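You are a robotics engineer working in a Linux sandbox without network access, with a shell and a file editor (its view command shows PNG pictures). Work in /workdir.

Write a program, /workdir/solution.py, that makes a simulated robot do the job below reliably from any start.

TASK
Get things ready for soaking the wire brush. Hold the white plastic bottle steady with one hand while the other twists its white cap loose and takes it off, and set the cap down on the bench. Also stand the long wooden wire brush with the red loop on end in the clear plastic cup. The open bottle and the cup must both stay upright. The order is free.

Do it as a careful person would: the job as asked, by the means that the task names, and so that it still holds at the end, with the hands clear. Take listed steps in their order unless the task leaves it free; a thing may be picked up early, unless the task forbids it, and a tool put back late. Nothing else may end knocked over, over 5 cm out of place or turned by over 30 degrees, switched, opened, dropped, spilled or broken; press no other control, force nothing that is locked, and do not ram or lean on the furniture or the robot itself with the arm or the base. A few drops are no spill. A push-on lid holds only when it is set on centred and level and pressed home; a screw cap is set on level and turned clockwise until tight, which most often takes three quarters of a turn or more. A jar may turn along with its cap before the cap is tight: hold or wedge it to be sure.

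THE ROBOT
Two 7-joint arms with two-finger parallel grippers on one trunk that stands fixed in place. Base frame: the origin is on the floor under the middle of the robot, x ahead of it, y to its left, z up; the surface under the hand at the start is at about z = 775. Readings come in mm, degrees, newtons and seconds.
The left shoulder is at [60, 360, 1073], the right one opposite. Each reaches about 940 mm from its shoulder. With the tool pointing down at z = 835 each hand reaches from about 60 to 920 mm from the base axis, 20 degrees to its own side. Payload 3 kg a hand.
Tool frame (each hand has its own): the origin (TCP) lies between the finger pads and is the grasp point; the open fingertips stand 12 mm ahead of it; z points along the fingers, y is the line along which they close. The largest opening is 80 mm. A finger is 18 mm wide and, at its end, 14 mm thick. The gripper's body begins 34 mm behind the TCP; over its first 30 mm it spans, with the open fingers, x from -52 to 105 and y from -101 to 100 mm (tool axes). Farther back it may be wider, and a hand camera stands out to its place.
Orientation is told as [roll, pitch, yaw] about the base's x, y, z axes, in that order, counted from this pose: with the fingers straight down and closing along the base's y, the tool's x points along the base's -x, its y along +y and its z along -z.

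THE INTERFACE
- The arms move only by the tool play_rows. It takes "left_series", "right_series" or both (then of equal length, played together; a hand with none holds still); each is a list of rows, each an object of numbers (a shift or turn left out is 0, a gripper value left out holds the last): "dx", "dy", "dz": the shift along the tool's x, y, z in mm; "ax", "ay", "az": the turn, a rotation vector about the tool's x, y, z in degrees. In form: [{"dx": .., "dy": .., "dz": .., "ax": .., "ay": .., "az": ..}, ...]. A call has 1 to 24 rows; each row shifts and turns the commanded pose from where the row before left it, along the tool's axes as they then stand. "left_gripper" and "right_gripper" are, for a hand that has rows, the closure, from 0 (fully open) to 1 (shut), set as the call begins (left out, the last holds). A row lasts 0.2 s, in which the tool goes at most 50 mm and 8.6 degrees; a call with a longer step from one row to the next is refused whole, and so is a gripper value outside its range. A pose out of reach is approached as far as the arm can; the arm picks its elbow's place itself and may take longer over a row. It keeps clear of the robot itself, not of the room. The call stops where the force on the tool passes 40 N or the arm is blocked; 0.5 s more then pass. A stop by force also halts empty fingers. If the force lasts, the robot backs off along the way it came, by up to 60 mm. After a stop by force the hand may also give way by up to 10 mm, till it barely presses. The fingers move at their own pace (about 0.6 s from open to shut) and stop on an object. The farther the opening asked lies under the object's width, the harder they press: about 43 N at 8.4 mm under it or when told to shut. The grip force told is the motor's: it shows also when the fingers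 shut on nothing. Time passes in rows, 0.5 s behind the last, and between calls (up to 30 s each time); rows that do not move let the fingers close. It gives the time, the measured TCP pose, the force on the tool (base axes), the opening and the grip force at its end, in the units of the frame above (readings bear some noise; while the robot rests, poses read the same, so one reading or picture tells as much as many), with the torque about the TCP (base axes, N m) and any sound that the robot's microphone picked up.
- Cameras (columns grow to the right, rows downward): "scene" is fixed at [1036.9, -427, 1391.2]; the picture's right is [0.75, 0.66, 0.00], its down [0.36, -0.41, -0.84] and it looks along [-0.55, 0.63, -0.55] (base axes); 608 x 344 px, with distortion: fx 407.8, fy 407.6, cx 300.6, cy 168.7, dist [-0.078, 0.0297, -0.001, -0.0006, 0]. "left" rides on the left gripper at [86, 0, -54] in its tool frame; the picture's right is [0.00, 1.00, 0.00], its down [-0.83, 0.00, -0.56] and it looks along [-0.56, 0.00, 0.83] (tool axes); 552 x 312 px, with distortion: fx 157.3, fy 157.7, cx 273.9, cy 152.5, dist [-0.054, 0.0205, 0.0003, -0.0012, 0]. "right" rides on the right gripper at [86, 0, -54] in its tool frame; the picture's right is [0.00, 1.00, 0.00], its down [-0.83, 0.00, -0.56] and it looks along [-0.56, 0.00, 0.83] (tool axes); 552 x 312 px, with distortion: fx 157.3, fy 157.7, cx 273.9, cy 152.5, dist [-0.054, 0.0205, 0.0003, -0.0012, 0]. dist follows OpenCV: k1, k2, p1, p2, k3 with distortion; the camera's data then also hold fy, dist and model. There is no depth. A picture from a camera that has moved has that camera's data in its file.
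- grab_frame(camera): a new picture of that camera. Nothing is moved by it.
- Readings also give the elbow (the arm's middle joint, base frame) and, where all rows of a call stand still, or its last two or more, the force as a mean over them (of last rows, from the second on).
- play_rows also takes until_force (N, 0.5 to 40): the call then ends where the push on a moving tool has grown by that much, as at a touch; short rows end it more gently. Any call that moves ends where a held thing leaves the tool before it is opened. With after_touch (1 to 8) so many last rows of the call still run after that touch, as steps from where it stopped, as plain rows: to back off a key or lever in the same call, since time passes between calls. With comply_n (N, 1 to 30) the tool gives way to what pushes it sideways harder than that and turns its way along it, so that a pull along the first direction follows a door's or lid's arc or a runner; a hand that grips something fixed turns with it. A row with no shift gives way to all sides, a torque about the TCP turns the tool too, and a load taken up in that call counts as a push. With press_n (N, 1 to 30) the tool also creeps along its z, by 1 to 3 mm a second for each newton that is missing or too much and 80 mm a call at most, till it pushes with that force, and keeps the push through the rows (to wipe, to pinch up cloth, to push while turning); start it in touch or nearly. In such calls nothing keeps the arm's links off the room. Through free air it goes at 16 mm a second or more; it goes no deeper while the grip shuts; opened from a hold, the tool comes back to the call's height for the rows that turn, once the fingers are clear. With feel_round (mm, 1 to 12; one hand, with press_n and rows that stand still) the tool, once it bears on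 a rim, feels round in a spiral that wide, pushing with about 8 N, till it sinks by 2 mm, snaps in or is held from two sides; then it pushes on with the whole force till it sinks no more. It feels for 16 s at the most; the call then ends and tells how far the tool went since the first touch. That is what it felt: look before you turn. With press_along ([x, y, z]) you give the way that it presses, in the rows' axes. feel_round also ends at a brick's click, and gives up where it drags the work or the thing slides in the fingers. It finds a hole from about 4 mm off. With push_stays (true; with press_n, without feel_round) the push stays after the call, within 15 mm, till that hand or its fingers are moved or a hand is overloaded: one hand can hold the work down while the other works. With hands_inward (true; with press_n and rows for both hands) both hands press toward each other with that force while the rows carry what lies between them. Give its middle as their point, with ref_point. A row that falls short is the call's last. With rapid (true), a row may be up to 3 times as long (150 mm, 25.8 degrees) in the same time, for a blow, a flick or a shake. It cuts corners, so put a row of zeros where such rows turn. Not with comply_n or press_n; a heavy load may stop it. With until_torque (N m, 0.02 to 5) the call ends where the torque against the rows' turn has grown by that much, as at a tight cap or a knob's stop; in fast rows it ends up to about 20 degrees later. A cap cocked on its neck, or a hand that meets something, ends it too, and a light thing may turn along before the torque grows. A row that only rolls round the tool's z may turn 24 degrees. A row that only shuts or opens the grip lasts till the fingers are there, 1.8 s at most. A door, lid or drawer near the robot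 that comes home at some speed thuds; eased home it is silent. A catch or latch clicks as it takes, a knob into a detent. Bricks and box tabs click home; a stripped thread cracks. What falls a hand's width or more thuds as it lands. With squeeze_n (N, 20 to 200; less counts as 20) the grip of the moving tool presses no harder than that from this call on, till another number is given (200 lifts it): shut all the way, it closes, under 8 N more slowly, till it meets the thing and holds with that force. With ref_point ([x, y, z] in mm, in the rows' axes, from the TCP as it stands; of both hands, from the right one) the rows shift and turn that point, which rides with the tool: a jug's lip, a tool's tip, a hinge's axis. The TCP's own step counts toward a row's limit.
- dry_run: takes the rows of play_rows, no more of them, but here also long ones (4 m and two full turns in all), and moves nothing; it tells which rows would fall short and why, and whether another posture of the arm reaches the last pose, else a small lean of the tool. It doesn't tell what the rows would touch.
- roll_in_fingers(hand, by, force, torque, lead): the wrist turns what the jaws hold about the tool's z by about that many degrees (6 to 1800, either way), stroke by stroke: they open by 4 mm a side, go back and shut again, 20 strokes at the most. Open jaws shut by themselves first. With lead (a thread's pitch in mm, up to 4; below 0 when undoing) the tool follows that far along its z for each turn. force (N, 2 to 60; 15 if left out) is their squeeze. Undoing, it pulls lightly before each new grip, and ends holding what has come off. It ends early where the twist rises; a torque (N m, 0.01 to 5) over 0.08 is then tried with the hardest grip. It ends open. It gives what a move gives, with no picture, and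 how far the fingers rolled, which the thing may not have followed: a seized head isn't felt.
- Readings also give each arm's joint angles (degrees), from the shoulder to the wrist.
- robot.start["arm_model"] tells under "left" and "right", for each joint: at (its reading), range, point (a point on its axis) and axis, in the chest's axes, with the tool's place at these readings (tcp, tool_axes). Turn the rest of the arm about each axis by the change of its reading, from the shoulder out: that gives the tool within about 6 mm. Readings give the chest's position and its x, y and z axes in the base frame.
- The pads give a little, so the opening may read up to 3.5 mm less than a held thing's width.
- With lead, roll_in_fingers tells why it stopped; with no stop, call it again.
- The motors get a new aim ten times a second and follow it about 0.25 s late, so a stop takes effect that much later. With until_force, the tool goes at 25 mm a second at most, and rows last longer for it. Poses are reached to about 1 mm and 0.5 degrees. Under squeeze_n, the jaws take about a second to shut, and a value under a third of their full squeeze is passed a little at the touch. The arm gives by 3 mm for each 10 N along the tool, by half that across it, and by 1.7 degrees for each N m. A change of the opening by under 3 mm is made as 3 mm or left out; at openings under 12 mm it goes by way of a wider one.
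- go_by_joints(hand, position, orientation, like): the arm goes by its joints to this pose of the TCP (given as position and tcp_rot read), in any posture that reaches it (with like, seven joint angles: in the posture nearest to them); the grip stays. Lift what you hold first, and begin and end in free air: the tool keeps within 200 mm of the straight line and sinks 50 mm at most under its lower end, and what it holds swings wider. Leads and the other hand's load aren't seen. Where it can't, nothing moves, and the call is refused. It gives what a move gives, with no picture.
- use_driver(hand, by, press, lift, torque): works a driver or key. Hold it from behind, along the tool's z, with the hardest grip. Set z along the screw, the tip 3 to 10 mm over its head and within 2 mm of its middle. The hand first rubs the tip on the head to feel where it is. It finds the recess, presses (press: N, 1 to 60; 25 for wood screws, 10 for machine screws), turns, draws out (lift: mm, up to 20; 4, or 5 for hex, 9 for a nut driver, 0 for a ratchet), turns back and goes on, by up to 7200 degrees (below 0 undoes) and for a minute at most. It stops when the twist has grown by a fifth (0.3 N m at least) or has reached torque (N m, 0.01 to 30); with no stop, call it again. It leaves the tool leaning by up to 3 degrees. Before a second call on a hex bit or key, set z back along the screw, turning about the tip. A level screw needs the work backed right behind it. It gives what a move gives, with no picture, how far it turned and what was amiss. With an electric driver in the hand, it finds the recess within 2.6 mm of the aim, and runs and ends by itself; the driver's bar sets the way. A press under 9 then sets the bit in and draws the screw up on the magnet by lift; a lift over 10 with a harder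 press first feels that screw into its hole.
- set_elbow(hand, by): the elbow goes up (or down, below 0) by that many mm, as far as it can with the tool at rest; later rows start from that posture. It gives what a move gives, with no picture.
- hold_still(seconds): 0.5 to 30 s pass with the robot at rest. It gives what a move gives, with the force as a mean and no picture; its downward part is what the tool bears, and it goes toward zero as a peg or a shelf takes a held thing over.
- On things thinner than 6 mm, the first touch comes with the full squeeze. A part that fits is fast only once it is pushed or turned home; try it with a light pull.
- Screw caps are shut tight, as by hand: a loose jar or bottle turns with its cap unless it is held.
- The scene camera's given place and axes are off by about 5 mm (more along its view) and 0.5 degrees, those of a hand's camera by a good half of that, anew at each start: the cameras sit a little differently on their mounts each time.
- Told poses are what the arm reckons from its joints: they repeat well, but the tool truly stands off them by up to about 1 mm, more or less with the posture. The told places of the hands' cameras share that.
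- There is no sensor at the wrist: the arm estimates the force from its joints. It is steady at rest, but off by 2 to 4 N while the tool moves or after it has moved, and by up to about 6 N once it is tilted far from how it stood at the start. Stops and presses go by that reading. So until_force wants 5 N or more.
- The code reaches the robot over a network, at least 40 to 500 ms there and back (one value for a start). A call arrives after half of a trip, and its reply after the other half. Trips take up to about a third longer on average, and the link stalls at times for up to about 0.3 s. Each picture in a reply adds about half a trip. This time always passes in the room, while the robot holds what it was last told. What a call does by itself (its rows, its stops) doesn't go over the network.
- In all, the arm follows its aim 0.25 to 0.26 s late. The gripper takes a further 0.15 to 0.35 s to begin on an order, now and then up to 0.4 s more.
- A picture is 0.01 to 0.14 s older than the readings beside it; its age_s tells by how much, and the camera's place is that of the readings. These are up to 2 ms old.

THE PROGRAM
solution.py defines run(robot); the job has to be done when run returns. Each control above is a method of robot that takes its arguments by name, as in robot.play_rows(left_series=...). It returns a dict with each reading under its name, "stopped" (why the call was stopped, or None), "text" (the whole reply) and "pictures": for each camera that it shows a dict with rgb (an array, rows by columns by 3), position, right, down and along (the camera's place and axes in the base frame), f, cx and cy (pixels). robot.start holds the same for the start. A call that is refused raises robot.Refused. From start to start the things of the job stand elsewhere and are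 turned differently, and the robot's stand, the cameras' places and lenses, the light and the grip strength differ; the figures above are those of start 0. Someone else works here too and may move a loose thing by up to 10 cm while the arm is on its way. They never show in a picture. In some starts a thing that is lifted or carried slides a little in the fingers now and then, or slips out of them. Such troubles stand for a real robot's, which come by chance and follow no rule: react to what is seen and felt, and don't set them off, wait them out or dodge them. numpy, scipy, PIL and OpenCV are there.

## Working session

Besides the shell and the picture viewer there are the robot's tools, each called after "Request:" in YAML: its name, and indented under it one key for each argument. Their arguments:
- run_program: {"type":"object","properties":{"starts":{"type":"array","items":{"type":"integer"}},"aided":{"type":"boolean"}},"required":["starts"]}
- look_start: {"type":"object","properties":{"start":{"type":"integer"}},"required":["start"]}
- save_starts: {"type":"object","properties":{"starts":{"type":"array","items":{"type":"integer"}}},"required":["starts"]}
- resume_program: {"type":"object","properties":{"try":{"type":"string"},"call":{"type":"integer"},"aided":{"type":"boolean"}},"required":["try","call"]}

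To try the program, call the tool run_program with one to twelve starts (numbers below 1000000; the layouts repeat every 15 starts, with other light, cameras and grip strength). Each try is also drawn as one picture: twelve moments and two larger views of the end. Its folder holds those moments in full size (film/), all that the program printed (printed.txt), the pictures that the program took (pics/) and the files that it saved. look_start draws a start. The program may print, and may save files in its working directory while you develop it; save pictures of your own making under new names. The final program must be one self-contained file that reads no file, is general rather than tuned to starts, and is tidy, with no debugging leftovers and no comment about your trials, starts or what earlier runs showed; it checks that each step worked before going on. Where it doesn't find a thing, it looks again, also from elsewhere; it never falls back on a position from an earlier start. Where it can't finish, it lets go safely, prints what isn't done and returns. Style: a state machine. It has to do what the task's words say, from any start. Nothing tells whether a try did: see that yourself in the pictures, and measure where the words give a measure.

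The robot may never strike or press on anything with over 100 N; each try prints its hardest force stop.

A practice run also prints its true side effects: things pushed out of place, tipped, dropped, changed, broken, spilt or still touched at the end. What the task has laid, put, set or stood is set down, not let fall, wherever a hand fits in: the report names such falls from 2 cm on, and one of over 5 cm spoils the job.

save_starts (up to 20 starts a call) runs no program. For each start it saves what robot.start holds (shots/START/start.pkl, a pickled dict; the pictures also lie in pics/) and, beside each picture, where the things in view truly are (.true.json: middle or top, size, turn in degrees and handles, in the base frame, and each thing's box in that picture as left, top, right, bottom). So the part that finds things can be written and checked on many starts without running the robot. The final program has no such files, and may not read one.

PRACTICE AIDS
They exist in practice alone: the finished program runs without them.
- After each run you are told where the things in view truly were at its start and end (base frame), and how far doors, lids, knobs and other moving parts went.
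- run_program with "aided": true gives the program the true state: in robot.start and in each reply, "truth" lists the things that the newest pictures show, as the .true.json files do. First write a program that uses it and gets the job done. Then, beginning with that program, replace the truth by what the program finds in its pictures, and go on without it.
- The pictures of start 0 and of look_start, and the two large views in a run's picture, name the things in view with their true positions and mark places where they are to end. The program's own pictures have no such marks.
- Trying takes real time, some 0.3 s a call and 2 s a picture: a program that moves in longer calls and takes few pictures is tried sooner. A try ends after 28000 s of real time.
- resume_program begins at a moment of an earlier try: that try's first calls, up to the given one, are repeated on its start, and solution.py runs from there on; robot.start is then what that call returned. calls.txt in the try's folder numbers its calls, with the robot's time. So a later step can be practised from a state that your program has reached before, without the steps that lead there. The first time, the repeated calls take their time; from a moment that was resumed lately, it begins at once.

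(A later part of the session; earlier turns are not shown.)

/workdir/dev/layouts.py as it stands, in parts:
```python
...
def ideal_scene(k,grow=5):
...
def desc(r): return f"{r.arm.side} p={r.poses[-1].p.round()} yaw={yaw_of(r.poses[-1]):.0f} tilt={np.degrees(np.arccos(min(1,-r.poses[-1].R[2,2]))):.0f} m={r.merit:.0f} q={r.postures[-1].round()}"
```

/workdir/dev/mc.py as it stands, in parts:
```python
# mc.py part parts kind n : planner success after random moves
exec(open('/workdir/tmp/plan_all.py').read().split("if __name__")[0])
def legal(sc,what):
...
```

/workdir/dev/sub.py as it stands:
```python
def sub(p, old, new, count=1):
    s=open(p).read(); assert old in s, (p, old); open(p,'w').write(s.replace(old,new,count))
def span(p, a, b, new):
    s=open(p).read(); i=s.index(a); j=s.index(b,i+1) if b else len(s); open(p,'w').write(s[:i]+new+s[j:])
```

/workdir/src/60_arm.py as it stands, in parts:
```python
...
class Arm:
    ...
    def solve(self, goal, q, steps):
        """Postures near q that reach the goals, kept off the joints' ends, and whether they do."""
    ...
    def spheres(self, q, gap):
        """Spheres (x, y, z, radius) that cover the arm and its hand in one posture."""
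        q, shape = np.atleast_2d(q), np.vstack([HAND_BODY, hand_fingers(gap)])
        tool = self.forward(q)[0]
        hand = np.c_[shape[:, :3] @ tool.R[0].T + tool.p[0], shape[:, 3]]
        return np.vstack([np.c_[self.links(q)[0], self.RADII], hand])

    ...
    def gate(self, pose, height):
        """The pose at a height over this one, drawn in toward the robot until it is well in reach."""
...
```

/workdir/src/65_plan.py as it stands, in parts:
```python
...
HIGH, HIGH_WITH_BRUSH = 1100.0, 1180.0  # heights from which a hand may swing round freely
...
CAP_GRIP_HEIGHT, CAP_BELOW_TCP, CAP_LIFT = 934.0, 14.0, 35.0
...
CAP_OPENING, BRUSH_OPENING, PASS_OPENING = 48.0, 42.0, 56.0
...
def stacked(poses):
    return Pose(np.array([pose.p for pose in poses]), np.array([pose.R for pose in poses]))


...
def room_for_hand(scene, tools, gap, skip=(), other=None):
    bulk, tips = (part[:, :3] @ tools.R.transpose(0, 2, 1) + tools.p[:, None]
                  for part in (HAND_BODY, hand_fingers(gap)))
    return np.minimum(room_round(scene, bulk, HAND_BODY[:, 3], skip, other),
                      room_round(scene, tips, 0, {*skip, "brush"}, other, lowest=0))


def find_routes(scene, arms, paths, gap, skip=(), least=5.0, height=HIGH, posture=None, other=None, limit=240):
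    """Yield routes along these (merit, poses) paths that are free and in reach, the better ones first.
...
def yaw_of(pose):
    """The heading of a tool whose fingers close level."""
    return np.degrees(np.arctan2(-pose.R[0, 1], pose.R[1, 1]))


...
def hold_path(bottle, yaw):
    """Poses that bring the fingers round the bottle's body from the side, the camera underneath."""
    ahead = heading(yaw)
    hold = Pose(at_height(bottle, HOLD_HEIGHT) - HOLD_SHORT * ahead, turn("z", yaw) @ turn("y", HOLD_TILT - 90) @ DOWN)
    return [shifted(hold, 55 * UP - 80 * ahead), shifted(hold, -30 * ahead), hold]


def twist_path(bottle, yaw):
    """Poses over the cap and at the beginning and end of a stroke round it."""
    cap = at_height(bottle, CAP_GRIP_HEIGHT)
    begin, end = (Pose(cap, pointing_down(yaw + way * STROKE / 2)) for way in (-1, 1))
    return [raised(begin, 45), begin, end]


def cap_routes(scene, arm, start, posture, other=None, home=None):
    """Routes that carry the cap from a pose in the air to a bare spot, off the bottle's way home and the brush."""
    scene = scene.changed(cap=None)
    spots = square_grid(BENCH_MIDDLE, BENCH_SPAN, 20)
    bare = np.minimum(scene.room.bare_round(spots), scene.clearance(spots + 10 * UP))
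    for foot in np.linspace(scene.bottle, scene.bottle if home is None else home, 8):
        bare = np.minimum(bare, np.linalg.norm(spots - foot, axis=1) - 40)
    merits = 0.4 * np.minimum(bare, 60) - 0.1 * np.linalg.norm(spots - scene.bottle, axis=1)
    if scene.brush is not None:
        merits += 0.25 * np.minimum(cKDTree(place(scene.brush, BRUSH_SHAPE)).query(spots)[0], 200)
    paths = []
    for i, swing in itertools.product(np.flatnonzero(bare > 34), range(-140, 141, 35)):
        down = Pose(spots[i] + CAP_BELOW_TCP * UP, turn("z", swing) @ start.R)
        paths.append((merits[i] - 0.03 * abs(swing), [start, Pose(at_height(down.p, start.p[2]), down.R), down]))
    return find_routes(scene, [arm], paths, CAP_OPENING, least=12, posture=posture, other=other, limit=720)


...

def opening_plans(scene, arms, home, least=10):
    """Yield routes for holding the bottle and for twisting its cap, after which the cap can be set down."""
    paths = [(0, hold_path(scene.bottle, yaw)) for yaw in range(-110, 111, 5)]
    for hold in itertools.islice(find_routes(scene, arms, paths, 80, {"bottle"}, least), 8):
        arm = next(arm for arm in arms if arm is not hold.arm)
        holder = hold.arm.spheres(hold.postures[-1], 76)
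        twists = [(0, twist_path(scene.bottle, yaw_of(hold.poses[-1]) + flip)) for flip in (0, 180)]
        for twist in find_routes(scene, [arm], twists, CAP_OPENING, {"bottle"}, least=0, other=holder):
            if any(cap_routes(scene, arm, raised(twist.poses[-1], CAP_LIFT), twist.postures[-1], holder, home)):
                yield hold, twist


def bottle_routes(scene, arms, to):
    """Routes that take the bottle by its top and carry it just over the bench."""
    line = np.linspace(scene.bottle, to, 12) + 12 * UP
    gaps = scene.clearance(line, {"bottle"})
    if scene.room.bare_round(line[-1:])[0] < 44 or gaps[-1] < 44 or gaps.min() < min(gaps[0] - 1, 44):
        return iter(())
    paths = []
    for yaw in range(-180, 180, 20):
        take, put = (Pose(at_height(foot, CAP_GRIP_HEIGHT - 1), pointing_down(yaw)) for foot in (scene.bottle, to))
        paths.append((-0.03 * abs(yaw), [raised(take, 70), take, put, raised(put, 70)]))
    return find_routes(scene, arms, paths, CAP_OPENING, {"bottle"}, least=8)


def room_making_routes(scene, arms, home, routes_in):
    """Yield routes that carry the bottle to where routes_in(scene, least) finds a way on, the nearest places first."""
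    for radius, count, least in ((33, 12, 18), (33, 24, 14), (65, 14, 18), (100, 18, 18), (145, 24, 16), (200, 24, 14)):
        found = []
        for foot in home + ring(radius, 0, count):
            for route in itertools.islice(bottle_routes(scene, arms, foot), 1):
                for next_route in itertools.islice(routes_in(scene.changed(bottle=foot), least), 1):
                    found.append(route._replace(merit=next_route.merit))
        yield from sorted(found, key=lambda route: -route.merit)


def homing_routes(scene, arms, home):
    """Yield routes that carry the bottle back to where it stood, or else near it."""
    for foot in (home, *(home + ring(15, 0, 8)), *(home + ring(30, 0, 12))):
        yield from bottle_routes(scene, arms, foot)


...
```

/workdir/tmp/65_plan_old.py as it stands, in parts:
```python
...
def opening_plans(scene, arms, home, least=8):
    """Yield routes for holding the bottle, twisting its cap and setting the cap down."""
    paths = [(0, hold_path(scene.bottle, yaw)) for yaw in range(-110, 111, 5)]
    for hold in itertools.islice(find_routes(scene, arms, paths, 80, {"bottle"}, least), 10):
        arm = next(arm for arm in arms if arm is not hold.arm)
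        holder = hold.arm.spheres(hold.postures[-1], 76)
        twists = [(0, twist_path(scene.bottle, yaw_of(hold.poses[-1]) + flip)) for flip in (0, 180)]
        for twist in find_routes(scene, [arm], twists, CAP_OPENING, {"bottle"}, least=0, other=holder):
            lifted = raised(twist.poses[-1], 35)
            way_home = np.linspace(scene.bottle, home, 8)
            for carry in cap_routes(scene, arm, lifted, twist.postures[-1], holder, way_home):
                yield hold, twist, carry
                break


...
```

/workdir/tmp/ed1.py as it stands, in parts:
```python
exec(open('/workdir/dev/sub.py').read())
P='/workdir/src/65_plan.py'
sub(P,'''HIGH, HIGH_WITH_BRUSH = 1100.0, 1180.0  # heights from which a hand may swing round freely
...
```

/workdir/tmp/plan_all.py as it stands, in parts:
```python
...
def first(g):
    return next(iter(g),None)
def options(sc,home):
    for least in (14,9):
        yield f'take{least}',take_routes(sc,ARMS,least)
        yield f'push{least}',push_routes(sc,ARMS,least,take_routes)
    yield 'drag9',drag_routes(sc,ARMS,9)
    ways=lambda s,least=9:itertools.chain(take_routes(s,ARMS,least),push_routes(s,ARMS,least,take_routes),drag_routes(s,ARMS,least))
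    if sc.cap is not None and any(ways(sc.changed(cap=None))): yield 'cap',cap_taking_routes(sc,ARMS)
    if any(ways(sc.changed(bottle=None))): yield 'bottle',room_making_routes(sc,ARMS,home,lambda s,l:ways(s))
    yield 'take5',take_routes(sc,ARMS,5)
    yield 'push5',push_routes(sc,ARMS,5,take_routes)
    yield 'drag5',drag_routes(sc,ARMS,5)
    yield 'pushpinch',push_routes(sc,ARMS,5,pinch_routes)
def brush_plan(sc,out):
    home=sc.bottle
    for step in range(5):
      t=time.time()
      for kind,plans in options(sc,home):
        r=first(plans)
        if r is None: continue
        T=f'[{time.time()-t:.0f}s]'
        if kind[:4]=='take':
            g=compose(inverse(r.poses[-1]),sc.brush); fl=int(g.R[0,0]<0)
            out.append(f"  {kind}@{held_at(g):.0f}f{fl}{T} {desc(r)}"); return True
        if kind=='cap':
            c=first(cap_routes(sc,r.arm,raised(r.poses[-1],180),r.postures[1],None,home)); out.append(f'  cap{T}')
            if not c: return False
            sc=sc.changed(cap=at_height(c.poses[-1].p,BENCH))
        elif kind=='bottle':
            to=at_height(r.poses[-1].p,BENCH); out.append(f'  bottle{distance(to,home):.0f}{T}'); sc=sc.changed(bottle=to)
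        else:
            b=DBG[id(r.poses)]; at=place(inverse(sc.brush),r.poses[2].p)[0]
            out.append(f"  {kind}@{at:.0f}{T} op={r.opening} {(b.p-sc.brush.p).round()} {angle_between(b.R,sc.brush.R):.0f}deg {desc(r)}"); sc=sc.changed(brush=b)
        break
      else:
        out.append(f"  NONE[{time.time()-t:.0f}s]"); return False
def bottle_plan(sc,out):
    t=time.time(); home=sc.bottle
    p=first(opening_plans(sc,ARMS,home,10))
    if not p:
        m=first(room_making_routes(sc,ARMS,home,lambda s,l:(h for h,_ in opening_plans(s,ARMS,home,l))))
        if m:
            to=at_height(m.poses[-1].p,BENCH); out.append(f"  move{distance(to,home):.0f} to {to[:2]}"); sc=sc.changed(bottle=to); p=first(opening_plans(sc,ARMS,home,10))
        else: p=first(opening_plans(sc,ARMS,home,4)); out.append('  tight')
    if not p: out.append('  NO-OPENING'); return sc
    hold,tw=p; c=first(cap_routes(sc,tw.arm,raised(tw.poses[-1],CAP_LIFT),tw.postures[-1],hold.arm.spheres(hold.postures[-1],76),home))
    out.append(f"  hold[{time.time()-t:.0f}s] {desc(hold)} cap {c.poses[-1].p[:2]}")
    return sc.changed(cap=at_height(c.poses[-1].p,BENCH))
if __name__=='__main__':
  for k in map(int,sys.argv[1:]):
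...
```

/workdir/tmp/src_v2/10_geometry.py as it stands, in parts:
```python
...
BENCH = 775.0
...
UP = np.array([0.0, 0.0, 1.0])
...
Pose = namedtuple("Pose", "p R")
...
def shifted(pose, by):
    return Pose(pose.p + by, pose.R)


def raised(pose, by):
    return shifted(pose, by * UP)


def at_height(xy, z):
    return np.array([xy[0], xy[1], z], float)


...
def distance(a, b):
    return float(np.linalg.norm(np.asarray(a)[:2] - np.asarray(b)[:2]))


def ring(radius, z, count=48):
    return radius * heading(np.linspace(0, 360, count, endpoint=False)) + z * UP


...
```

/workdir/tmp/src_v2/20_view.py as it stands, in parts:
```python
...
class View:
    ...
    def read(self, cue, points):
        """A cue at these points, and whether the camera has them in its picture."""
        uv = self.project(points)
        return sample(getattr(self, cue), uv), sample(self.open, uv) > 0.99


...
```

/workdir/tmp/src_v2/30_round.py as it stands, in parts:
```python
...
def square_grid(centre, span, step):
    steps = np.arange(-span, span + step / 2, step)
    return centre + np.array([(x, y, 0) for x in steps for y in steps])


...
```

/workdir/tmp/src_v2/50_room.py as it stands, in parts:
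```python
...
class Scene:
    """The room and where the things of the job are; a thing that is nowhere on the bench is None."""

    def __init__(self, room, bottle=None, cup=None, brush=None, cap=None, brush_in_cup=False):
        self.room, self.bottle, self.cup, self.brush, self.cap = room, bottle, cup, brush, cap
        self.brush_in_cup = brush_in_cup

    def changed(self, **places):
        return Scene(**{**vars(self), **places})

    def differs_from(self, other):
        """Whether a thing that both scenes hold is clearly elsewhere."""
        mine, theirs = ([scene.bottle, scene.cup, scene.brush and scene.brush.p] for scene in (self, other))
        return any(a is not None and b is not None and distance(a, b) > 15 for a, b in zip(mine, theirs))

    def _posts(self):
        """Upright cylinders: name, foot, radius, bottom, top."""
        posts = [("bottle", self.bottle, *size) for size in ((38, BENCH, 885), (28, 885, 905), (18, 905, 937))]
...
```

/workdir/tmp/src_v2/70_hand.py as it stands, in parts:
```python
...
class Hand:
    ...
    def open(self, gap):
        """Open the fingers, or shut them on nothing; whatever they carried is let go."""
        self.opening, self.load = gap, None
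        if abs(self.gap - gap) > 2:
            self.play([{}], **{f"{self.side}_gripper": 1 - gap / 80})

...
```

```bash
cd /workdir && python - <<'EOF'
exec(open('/workdir/dev/sub.py').read())
P='/workdir/src/65_plan.py'
sub(P,'''    return [shifted(hold, 55 * UP - 80 * ahead), shifted(hold, -30 * ahead), hold]''','''    return [shifted(hold, up * UP - back * ahead) for up, back in ((110, 150), (55, 80), (0, 30), (0, 0))]''')
sub(P,'''def cap_routes(scene, arm, start, posture, other=None, home=None):''','''def cap_routes(scene, arm, start, posture, home):''')
sub(P,'''np.linspace(scene.bottle, scene.bottle if home is None else home, 8)''','''np.linspace(scene.bottle, home, 8)''')
sub(P,'''least=12, posture=posture, other=other, limit=720)''','''least=12, posture=posture, limit=720)''')
span(P,'def opening_plans','def bottle_routes','''def twist_routes(scene, arms, hold):
    """Routes for the other hand to twist the cap, clear of the holding hand and of its way out."""
    holder = np.vstack([hold.arm.spheres(posture, 76) for posture in hold.postures])
    paths = [(0, twist_path(scene.bottle, yaw_of(hold.poses[-1]) + flip)) for flip in (0, 180)]
    twister = [arm for arm in arms if arm is not hold.arm]
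    return find_routes(scene, twister, paths, CAP_OPENING, {"bottle"}, least=0, other=holder)


def hold_routes(scene, arms, least):
    """Routes for holding the bottle that leave the other hand room to twist its cap."""
    paths = [(0, hold_path(scene.bottle, yaw)) for yaw in range(-110, 111, 5)]
    holds = itertools.islice(find_routes(scene, arms, paths, 80, {"bottle"}, least), 12)
    return (hold for hold in holds if any(twist_routes(scene, arms, hold)))


''')
sub(P,'''    """Yield routes that carry the bottle to where routes_in(scene, least) finds a way on, the nearest places first."""''','''    """Yield routes that carry the bottle to where routes_in(scene, arms, least) finds a way on, the nearest first."""''')
sub(P,'routes_in(scene.changed(bottle=foot), least)','routes_in(scene.changed(bottle=foot), arms, least)')
P='/workdir/tmp/plan_all.py'
span(P,'def bottle_plan','if __name__','''def bottle_plan(sc,out):
    t=time.time(); home=sc.bottle
    hold=first(hold_routes(sc,ARMS,10))
    if not hold:
        m=first(room_making_routes(sc,ARMS,home,hold_routes))
        if m:
            to=at_height(m.poses[-1].p,BENCH); out.append(f"  move{distance(to,home):.0f} to {to[:2]}"); sc=sc.changed(bottle=to); hold=first(hold_routes(sc,ARMS,10))
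        else: hold=first(hold_routes(sc,ARMS,4)); out.append('  tight')
    if not hold: out.append('  NO-OPENING'); return sc
    tw=first(twist_routes(sc,ARMS,hold)); c=first(cap_routes(sc,tw.arm,raised(tw.poses[-1],CAP_LIFT),tw.postures[-1],home))
    out.append(f"  hold[{time.time()-t:.0f}s] {desc(hold)} twist m={tw.merit:.0f} cap {c and c.poses[-1].p[:2]}")
    return sc.changed(cap=c and at_height(c.poses[-1].p,BENCH))
''')
sub(P,'lambda s,l:ways(s)','lambda s,a,l:ways(s)')
sub(P,'r.postures[1],None,home','r.postures[1],home')
EOF
cat > tmp/t1.py <<'EOF'
exec(open('/workdir/tmp/plan_all.py').read().split("if __name__")[0])
for k in map(int,sys.argv[1:]):
    out=[]; bottle_plan(ideal_scene(k),out); print(k,*out,flush=True)
EOF
export OMP_NUM_THREADS=1; (python tmp/t1.py 0 1 2 3 4 5 6 > tmp/o1 2>&1 &  python tmp/t1.py 7 8 9 10 11 12 13 14 > tmp/o2 2>&1; wait); cat tmp/o1 tmp/o2 | sed 's/q=\[[^]]*\]//'; grep -h route runs/010_start5/log.txt | head -2 | cut -c1-300
```

```text
0   hold[1s] right p=[528. 107. 868.] yaw=75 tilt=70 m=29  twist m=27 cap [500. -20.]
1   hold[1s] left p=[375. -37. 868.] yaw=-85 tilt=70 m=32  twist m=26 cap [ 780. -300.]
2   hold[1s] left p=[ 550. -113.  868.] yaw=-30 tilt=70 m=23  twist m=25 cap [460. -40.]
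3   move33 to [621.5 102.6]   hold[11s] right p=[617.  96. 868.] yaw=55 tilt=70 m=38  twist m=27 cap [540.   0.]
4   move145 to [507. -35.]   hold[34s] left p=[504. -28. 868.] yaw=-65 tilt=70 m=39  twist m=27 cap [460.  80.]
5   move145 to [555. -97.]   hold[17s] left p=[558. -89. 868.] yaw=-110 tilt=70 m=48  twist m=27 cap [540.  40.]
6   hold[1s] left p=[537. -79. 868.] yaw=-60 tilt=70 m=33  twist m=27 cap [760. -40.]
7   move33 to [516.5  16.1]   hold[41s] left p=[511.  22. 868.] yaw=-50 tilt=70 m=19  twist m=27 cap [400.  40.]
8   hold[1s] left p=[516. -90. 868.] yaw=-60 tilt=70 m=31  twist m=27 cap [540.  20.]
9   hold[1s] right p=[406.  73. 868.] yaw=70 tilt=70 m=35  twist m=26 cap [420. -40.]
10   move33 to [586.5  21.6]   hold[15s] right p=[581.  15. 868.] yaw=50 tilt=70 m=30  twist m=27 cap [500. -80.]
11   hold[1s] left p=[ 578. -117.  868.] yaw=-70 tilt=70 m=30  twist m=27 cap [500. -60.]
12   hold[1s] left p=[518.  26. 868.] yaw=-55 tilt=70 m=25  twist m=27 cap [460. 100.]
13   hold[1s] right p=[590.  69. 868.] yaw=55 tilt=70 m=21  twist m=27 cap [520. -20.]
14   move33 to [394.5 109.6]   hold[8s] right p=[388. 104. 868.] yaw=40 tilt=70 m=34  twist m=23 cap [520.  40.]
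   route left merit 23 [array([ 337.9,  -47.8, 1100. ]), array([337.9, -47.8, 923. ]), array([378.9, -76.5, 868. ]), array([403.4, -93.7, 868. ])] yaw -35 q [ -69.8  -31.9  130.3  134.8 -151.8   38.5 -168.6]
   route right merit 26 [array([ 410. ,  -98.2, 1100. ]), array([410. , -98.2, 979. ]), array([410. , -98.2, 934. ]), array([410. , -98.2, 934. ])] yaw 180 q [ 118.9  -41.7  -83.4  144.3  -53.    55.9 -105.6]
```

```bash
cd /workdir && python - <<'EOF'
exec(open('/workdir/dev/sub.py').read())
P='/workdir/src/65_plan.py'
sub(P,'''((110, 150), (55, 80), (0, 30), (0, 0))''','''((55, 80), (0, 30), (0, 0))''')
sub(P,'''def cap_routes(scene, arm, start, posture, home):''','''def cap_routes(scene, arm, start, posture, other):''')
sub(P,'''np.linspace(scene.bottle, home, 8)''','''np.linspace(scene.bottle, scene.bottle_home, 8)''')
sub(P,'''least=12, posture=posture, limit=720)''','''least=12, posture=posture, other=other, limit=720)''')
span(P,'def twist_routes','def bottle_routes','''def twist_routes(scene, arms, hold):
    """Routes for the other hand to twist the cap, after which it can set it down."""
    holder = hold.arm.spheres(hold.postures[-1], 76)
    paths = [(0, twist_path(scene.bottle, yaw_of(hold.poses[-1]) + flip)) for flip in (0, 180)]
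    twister = next(arm for arm in arms if arm is not hold.arm)
    return (twist for twist in find_routes(scene, [twister], paths, CAP_OPENING, {"bottle"}, least=0, other=holder)
            if any(cap_routes(scene, twister, raised(twist.poses[-1], CAP_LIFT), twist.postures[-1], holder)))


def hold_routes(scene, arms, least):
    """Routes for holding the bottle that leave the other hand room for its work."""
    paths = [(0, hold_path(scene.bottle, yaw)) for yaw in range(-110, 111, 5)]
    holds = itertools.islice(find_routes(scene, arms, paths, 80, {"bottle"}, least), 8)
    return (hold for hold in holds if any(twist_routes(scene, arms, hold)))


''')
sub(P,'def room_making_routes(scene, arms, home, routes_in)','def room_making_routes(scene, arms, routes_in)')
sub(P,'for foot in home + ring(radius, 0, count)','for foot in scene.bottle_home + ring(radius, 0, count)')
sub(P,'''def homing_routes(scene, arms, home):
    """Yield routes that carry the bottle back to where it stood, or else near it."""
    for foot in (home, *(home + ring(15, 0, 8)), *(home + ring(30, 0, 12))):
''','''def homing_routes(scene, arms):
    """Yield routes that carry the bottle back to where it stood, or else near it."""
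    for foot in scene.bottle_home + np.vstack([np.zeros(3), ring(15, 0, 8), ring(30, 0, 12)]):
''')
P='/workdir/src/50_room.py'
sub(P,'''    """The room and where the things of the job are; a thing that is nowhere on the bench is None."""

    def __init__(self, room, bottle=None, cup=None, brush=None, cap=None, brush_in_cup=False):
        self.room, self.bottle, self.cup, self.brush, self.cap = room, bottle, cup, brush, cap
        self.brush_in_cup = brush_in_cup
''','''    """The room and where the things of the job are; a thing that is nowhere on the bench is None.

    bottle_home is where the bottle stood before the robot moved it.
    """

    def __init__(self, room, bottle=None, cup=None, brush=None, cap=None, brush_in_cup=False, bottle_home=None):
        self.room, self.bottle, self.cup, self.brush, self.cap = room, bottle, cup, brush, cap
        self.brush_in_cup, self.bottle_home = brush_in_cup, bottle_home
''')
P='/workdir/tmp/plan_all.py'
sub(P,'t=time.time(); home=sc.bottle\n    hold','t=time.time(); home=sc.bottle; sc=sc.changed(bottle_home=home)\n    hold')
sub(P,'room_making_routes(sc,ARMS,home,','room_making_routes(sc,ARMS,',2)
sub(P,'tw.postures[-1],home)','tw.postures[-1],hold.arm.spheres(hold.postures[-1],76))')
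sub(P,'r.postures[1],home','r.postures[1],None')
sub(P,'    home=sc.bottle\n    for step','    home=sc.bottle_home\n    for step')
EOF
export OMP_NUM_THREADS=1; (python tmp/t1.py 0 1 2 3 4 5 6 > tmp/o1 2>&1 &  python tmp/t1.py 7 8 9 10 11 12 13 14 > tmp/o2 2>&1; wait); cat tmp/o1 tmp/o2 | sed 's/q=\[[^]]*\]//'
cat > tmp/t3.py <<'EOF'
exec(open('/workdir/tmp/plan_all.py').read().split("if __name__")[0])
sc=ideal_scene(5)
for yaw in range(-110,111,10):
    print(yaw,[ (r.arm.side[0],round(r.merit)) for least in (0,) for r in find_routes(sc,ARMS,[(0,hold_path(sc.bottle,yaw))],80,{'bottle'},least)], room_for_hand(sc,stacked(hold_path(sc.bottle,yaw)),80,{'bottle'}))
EOF
python tmp/t3.py
```

```text
0   hold[5s] left p=[522. 116. 868.] yaw=-5 tilt=70 m=41  twist m=27 cap [620.  40.]
1   hold[5s] left p=[375. -37. 868.] yaw=-80 tilt=70 m=39  twist m=26 cap [ 780. -320.]
2   move33 to [540.5 -88.4]   hold[13s] left p=[533. -85. 868.] yaw=-25 tilt=70 m=32  twist m=27 cap [740. -20.]
3   move33 to [609.4  90.5]   hold[45s] right p=[605.  84. 868.] yaw=55 tilt=70 m=38  twist m=27 cap [780.  80.]
4   move100 to [558.   -0.8]   hold[37s] left p=[550.   1. 868.] yaw=-15 tilt=70 m=33  twist m=27 cap [720.  20.]
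5   move145 to [555. -97.]   hold[24s] left p=[558. -89. 868.] yaw=-110 tilt=70 m=48  twist m=27 cap [ 820. -300.]
6   hold[5s] left p=[537. -79. 868.] yaw=-60 tilt=70 m=33  twist m=27 cap [760. -40.]
7   hold[5s] right p=[518.  45. 868.] yaw=25 tilt=70 m=36  twist m=27 cap [660. 100.]
8   hold[8s] left p=[513. -93. 868.] yaw=-30 tilt=70 m=30  twist m=24 cap [ 700. -140.]
9   hold[5s] right p=[406.  73. 868.] yaw=70 tilt=70 m=37  twist m=26 cap [680. 100.]
10   hold[10s] left p=[595.  -5. 868.] yaw=-15 tilt=70 m=21  twist m=27 cap [ 660. -100.]
11   hold[12s] left p=[ 576. -118.  868.] yaw=-55 tilt=70 m=24  twist m=25 cap [ 780. -140.]
12   hold[5s] right p=[515.  16. 868.] yaw=20 tilt=70 m=39  twist m=27 cap [760.  60.]
13   move33 to [563.1  67.5]   hold[361s] left p=[558.  74. 868.] yaw=-50 tilt=70 m=26  twist m=27 cap [540. -40.]
14   hold[5s] right p=[404.  76. 868.] yaw=35 tilt=70 m=35  twist m=26 cap [560.  60.]
-110 [] [  0.  -21.4 -16.5]
-100 [] [  0.  -21.8 -21.4]
-90 [] [  0.  -21.8 -21.3]
-80 [] [  0.  -20.7 -15.5]
-70 [] [23.5 -9.3 -9.3]
-60 [] [26.7 -9.3 -9. ]
-50 [] [26.7  0.  -1.4]
-40 [] [31.5  5.5  5.6]
-30 [] [50.1 20.8 11.2]
-20 [] [74.8 17.5  7.3]
-10 [] [67.8 10.1  5. ]
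0 [] [61.1  4.2  4.2]
10 [] [57.3  0.4  2.7]
20 [] [55.5  0.4  2.7]
30 [] [55.4  0.4  0.6]
40 [] [44.   0.7  0. ]
50 [] [25.3  0.  -0.2]
60 [] [  0.2  -0.1 -12. ]
70 [] [  0.  -21.8 -32. ]
80 [] [  0. -33. -33.]
90 [] [  0. -33. -33.]
100 [] [-12.  -50.  -49.7]
110 [] [-12. -50. -50.]
```

```bash
cd /workdir && python - <<'EOF'
exec(open('/workdir/dev/sub.py').read())
P='/workdir/src/65_plan.py'
sub(P,'''def cap_routes(scene, arm, start, posture, other):''','''def cap_routes(scene, arm, start, posture):''')
sub(P,'''least=12, posture=posture, other=other, limit=720)''','''least=12, posture=posture, limit=720)''')
span(P,'def twist_routes','def bottle_routes','''def twist_routes(scene, arms, hold):
    """Routes on which the other hand twists the cap."""
    paths = [(0, twist_path(scene.bottle, yaw_of(hold.poses[-1]) + flip)) for flip in (0, 180)]
    return find_routes(scene, [arm for arm in arms if arm is not hold.arm], paths, CAP_OPENING, {"bottle"}, least=0,
                       other=hold.arm.spheres(hold.postures[-1], 76))


def hold_routes(scene, arms, least):
    """Routes for holding the bottle that leave the other hand room to twist its cap."""
    paths = [(0, hold_path(scene.bottle, yaw)) for yaw in range(-110, 111, 5)]
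    holds = itertools.islice(find_routes(scene, arms, paths, 80, {"bottle"}, least), 8)
    return (hold for hold in holds if any(twist_routes(scene, arms, hold)))


def exit_routes(scene, arm, start, posture, other):
    """Routes that bring a hand up into free air past the other arm."""
    gates = [Pose(at_height(spot, HIGH), start.R) for spot in square_grid(start.p, 240, 60)]
    paths = [(-0.03 * distance(gate.p, start.p), [start, gate]) for gate in gates]
    return find_routes(scene, [arm], paths, 80, least=8, posture=posture, other=other)


''')
P='/workdir/tmp/plan_all.py'
sub(P,'tw.postures[-1],hold.arm.spheres(hold.postures[-1],76))','tw.postures[-1])')
sub(P,'r.postures[1],None','r.postures[1]')
sub(P,'''    out.append(f"  hold[''','''    q=tw.arm.solve(stacked([raised(tw.poses[-1],CAP_LIFT)]),tw.postures[-1][None],10)[0][0]; e=first(exit_routes(sc,hold.arm,hold.poses[1],hold.postures[1],tw.arm.spheres(q,33)))
    out.append(f"  exit{e and (e.poses[1].p-e.poses[0].p)[:2].round()}m{e and round(e.merit)}".replace(' ',''))
    out.append(f"  hold[''')
EOF
export OMP_NUM_THREADS=1; (python tmp/t1.py 0 1 2 3 4 5 6 > tmp/o1 2>&1 &  python tmp/t1.py 7 8 9 10 11 12 13 14 > tmp/o2 2>&1; wait); cat tmp/o1 tmp/o2 | sed 's/q=\[[^]]*\]//'
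```

```text
0 exit[-120.0.]m16   hold[1s] left p=[522. 116. 868.] yaw=-5 tilt=70 m=41  twist m=27 cap [600.  20.]
1 exit[120.120.]m35   hold[1s] left p=[375. -37. 868.] yaw=-80 tilt=70 m=39  twist m=26 cap [ 780. -320.]
2   move33 to [540.5 -88.4] exit[-120.60.]m36   hold[8s] left p=[533. -85. 868.] yaw=-25 tilt=70 m=32  twist m=27 cap [460.  40.]
3 exitNonemNone   hold[1s] right p=[630.  71. 868.] yaw=20 tilt=70 m=31  twist m=27 cap [520.  40.]
4   move100 to [558.   -0.8] exit[-120.60.]m38   hold[29s] left p=[550.   1. 868.] yaw=-15 tilt=70 m=33  twist m=27 cap [460. 100.]
5   move145 to [555. -97.] exit[0.60.]m46   hold[16s] left p=[558. -89. 868.] yaw=-110 tilt=70 m=48  twist m=27 cap [540.  40.]
6 exit[-60.60.]m38   hold[1s] left p=[537. -79. 868.] yaw=-60 tilt=70 m=33  twist m=27 cap [760. -40.]
7 exit[-120.0.]m35   hold[1s] right p=[518.  45. 868.] yaw=25 tilt=70 m=36  twist m=27 cap [420. -20.]
8 exit[-60.60.]m36   hold[1s] left p=[516. -90. 868.] yaw=-60 tilt=70 m=31  twist m=27 cap [540.  20.]
9 exit[60.-60.]m39   hold[1s] right p=[406.  73. 868.] yaw=70 tilt=70 m=37  twist m=26 cap [420. -40.]
10 exit[-120.0.]m37   hold[1s] right p=[595.  -9. 868.] yaw=15 tilt=70 m=38  twist m=27 cap [ 500. -100.]
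11 exit[-60.60.]m45   hold[1s] left p=[ 578. -117.  868.] yaw=-70 tilt=70 m=30  twist m=27 cap [500. -60.]
12 exit[-120.0.]m39   hold[1s] right p=[515.  16. 868.] yaw=20 tilt=70 m=39  twist m=27 cap [460. -80.]
13 exit[-120.60.]m37   hold[1s] left p=[587.  77. 868.] yaw=-5 tilt=70 m=30  twist m=27 cap [540. -40.]
14 exit[-60.-60.]m36   hold[1s] right p=[404.  76. 868.] yaw=35 tilt=70 m=35  twist m=26 cap [560.  60.]
```

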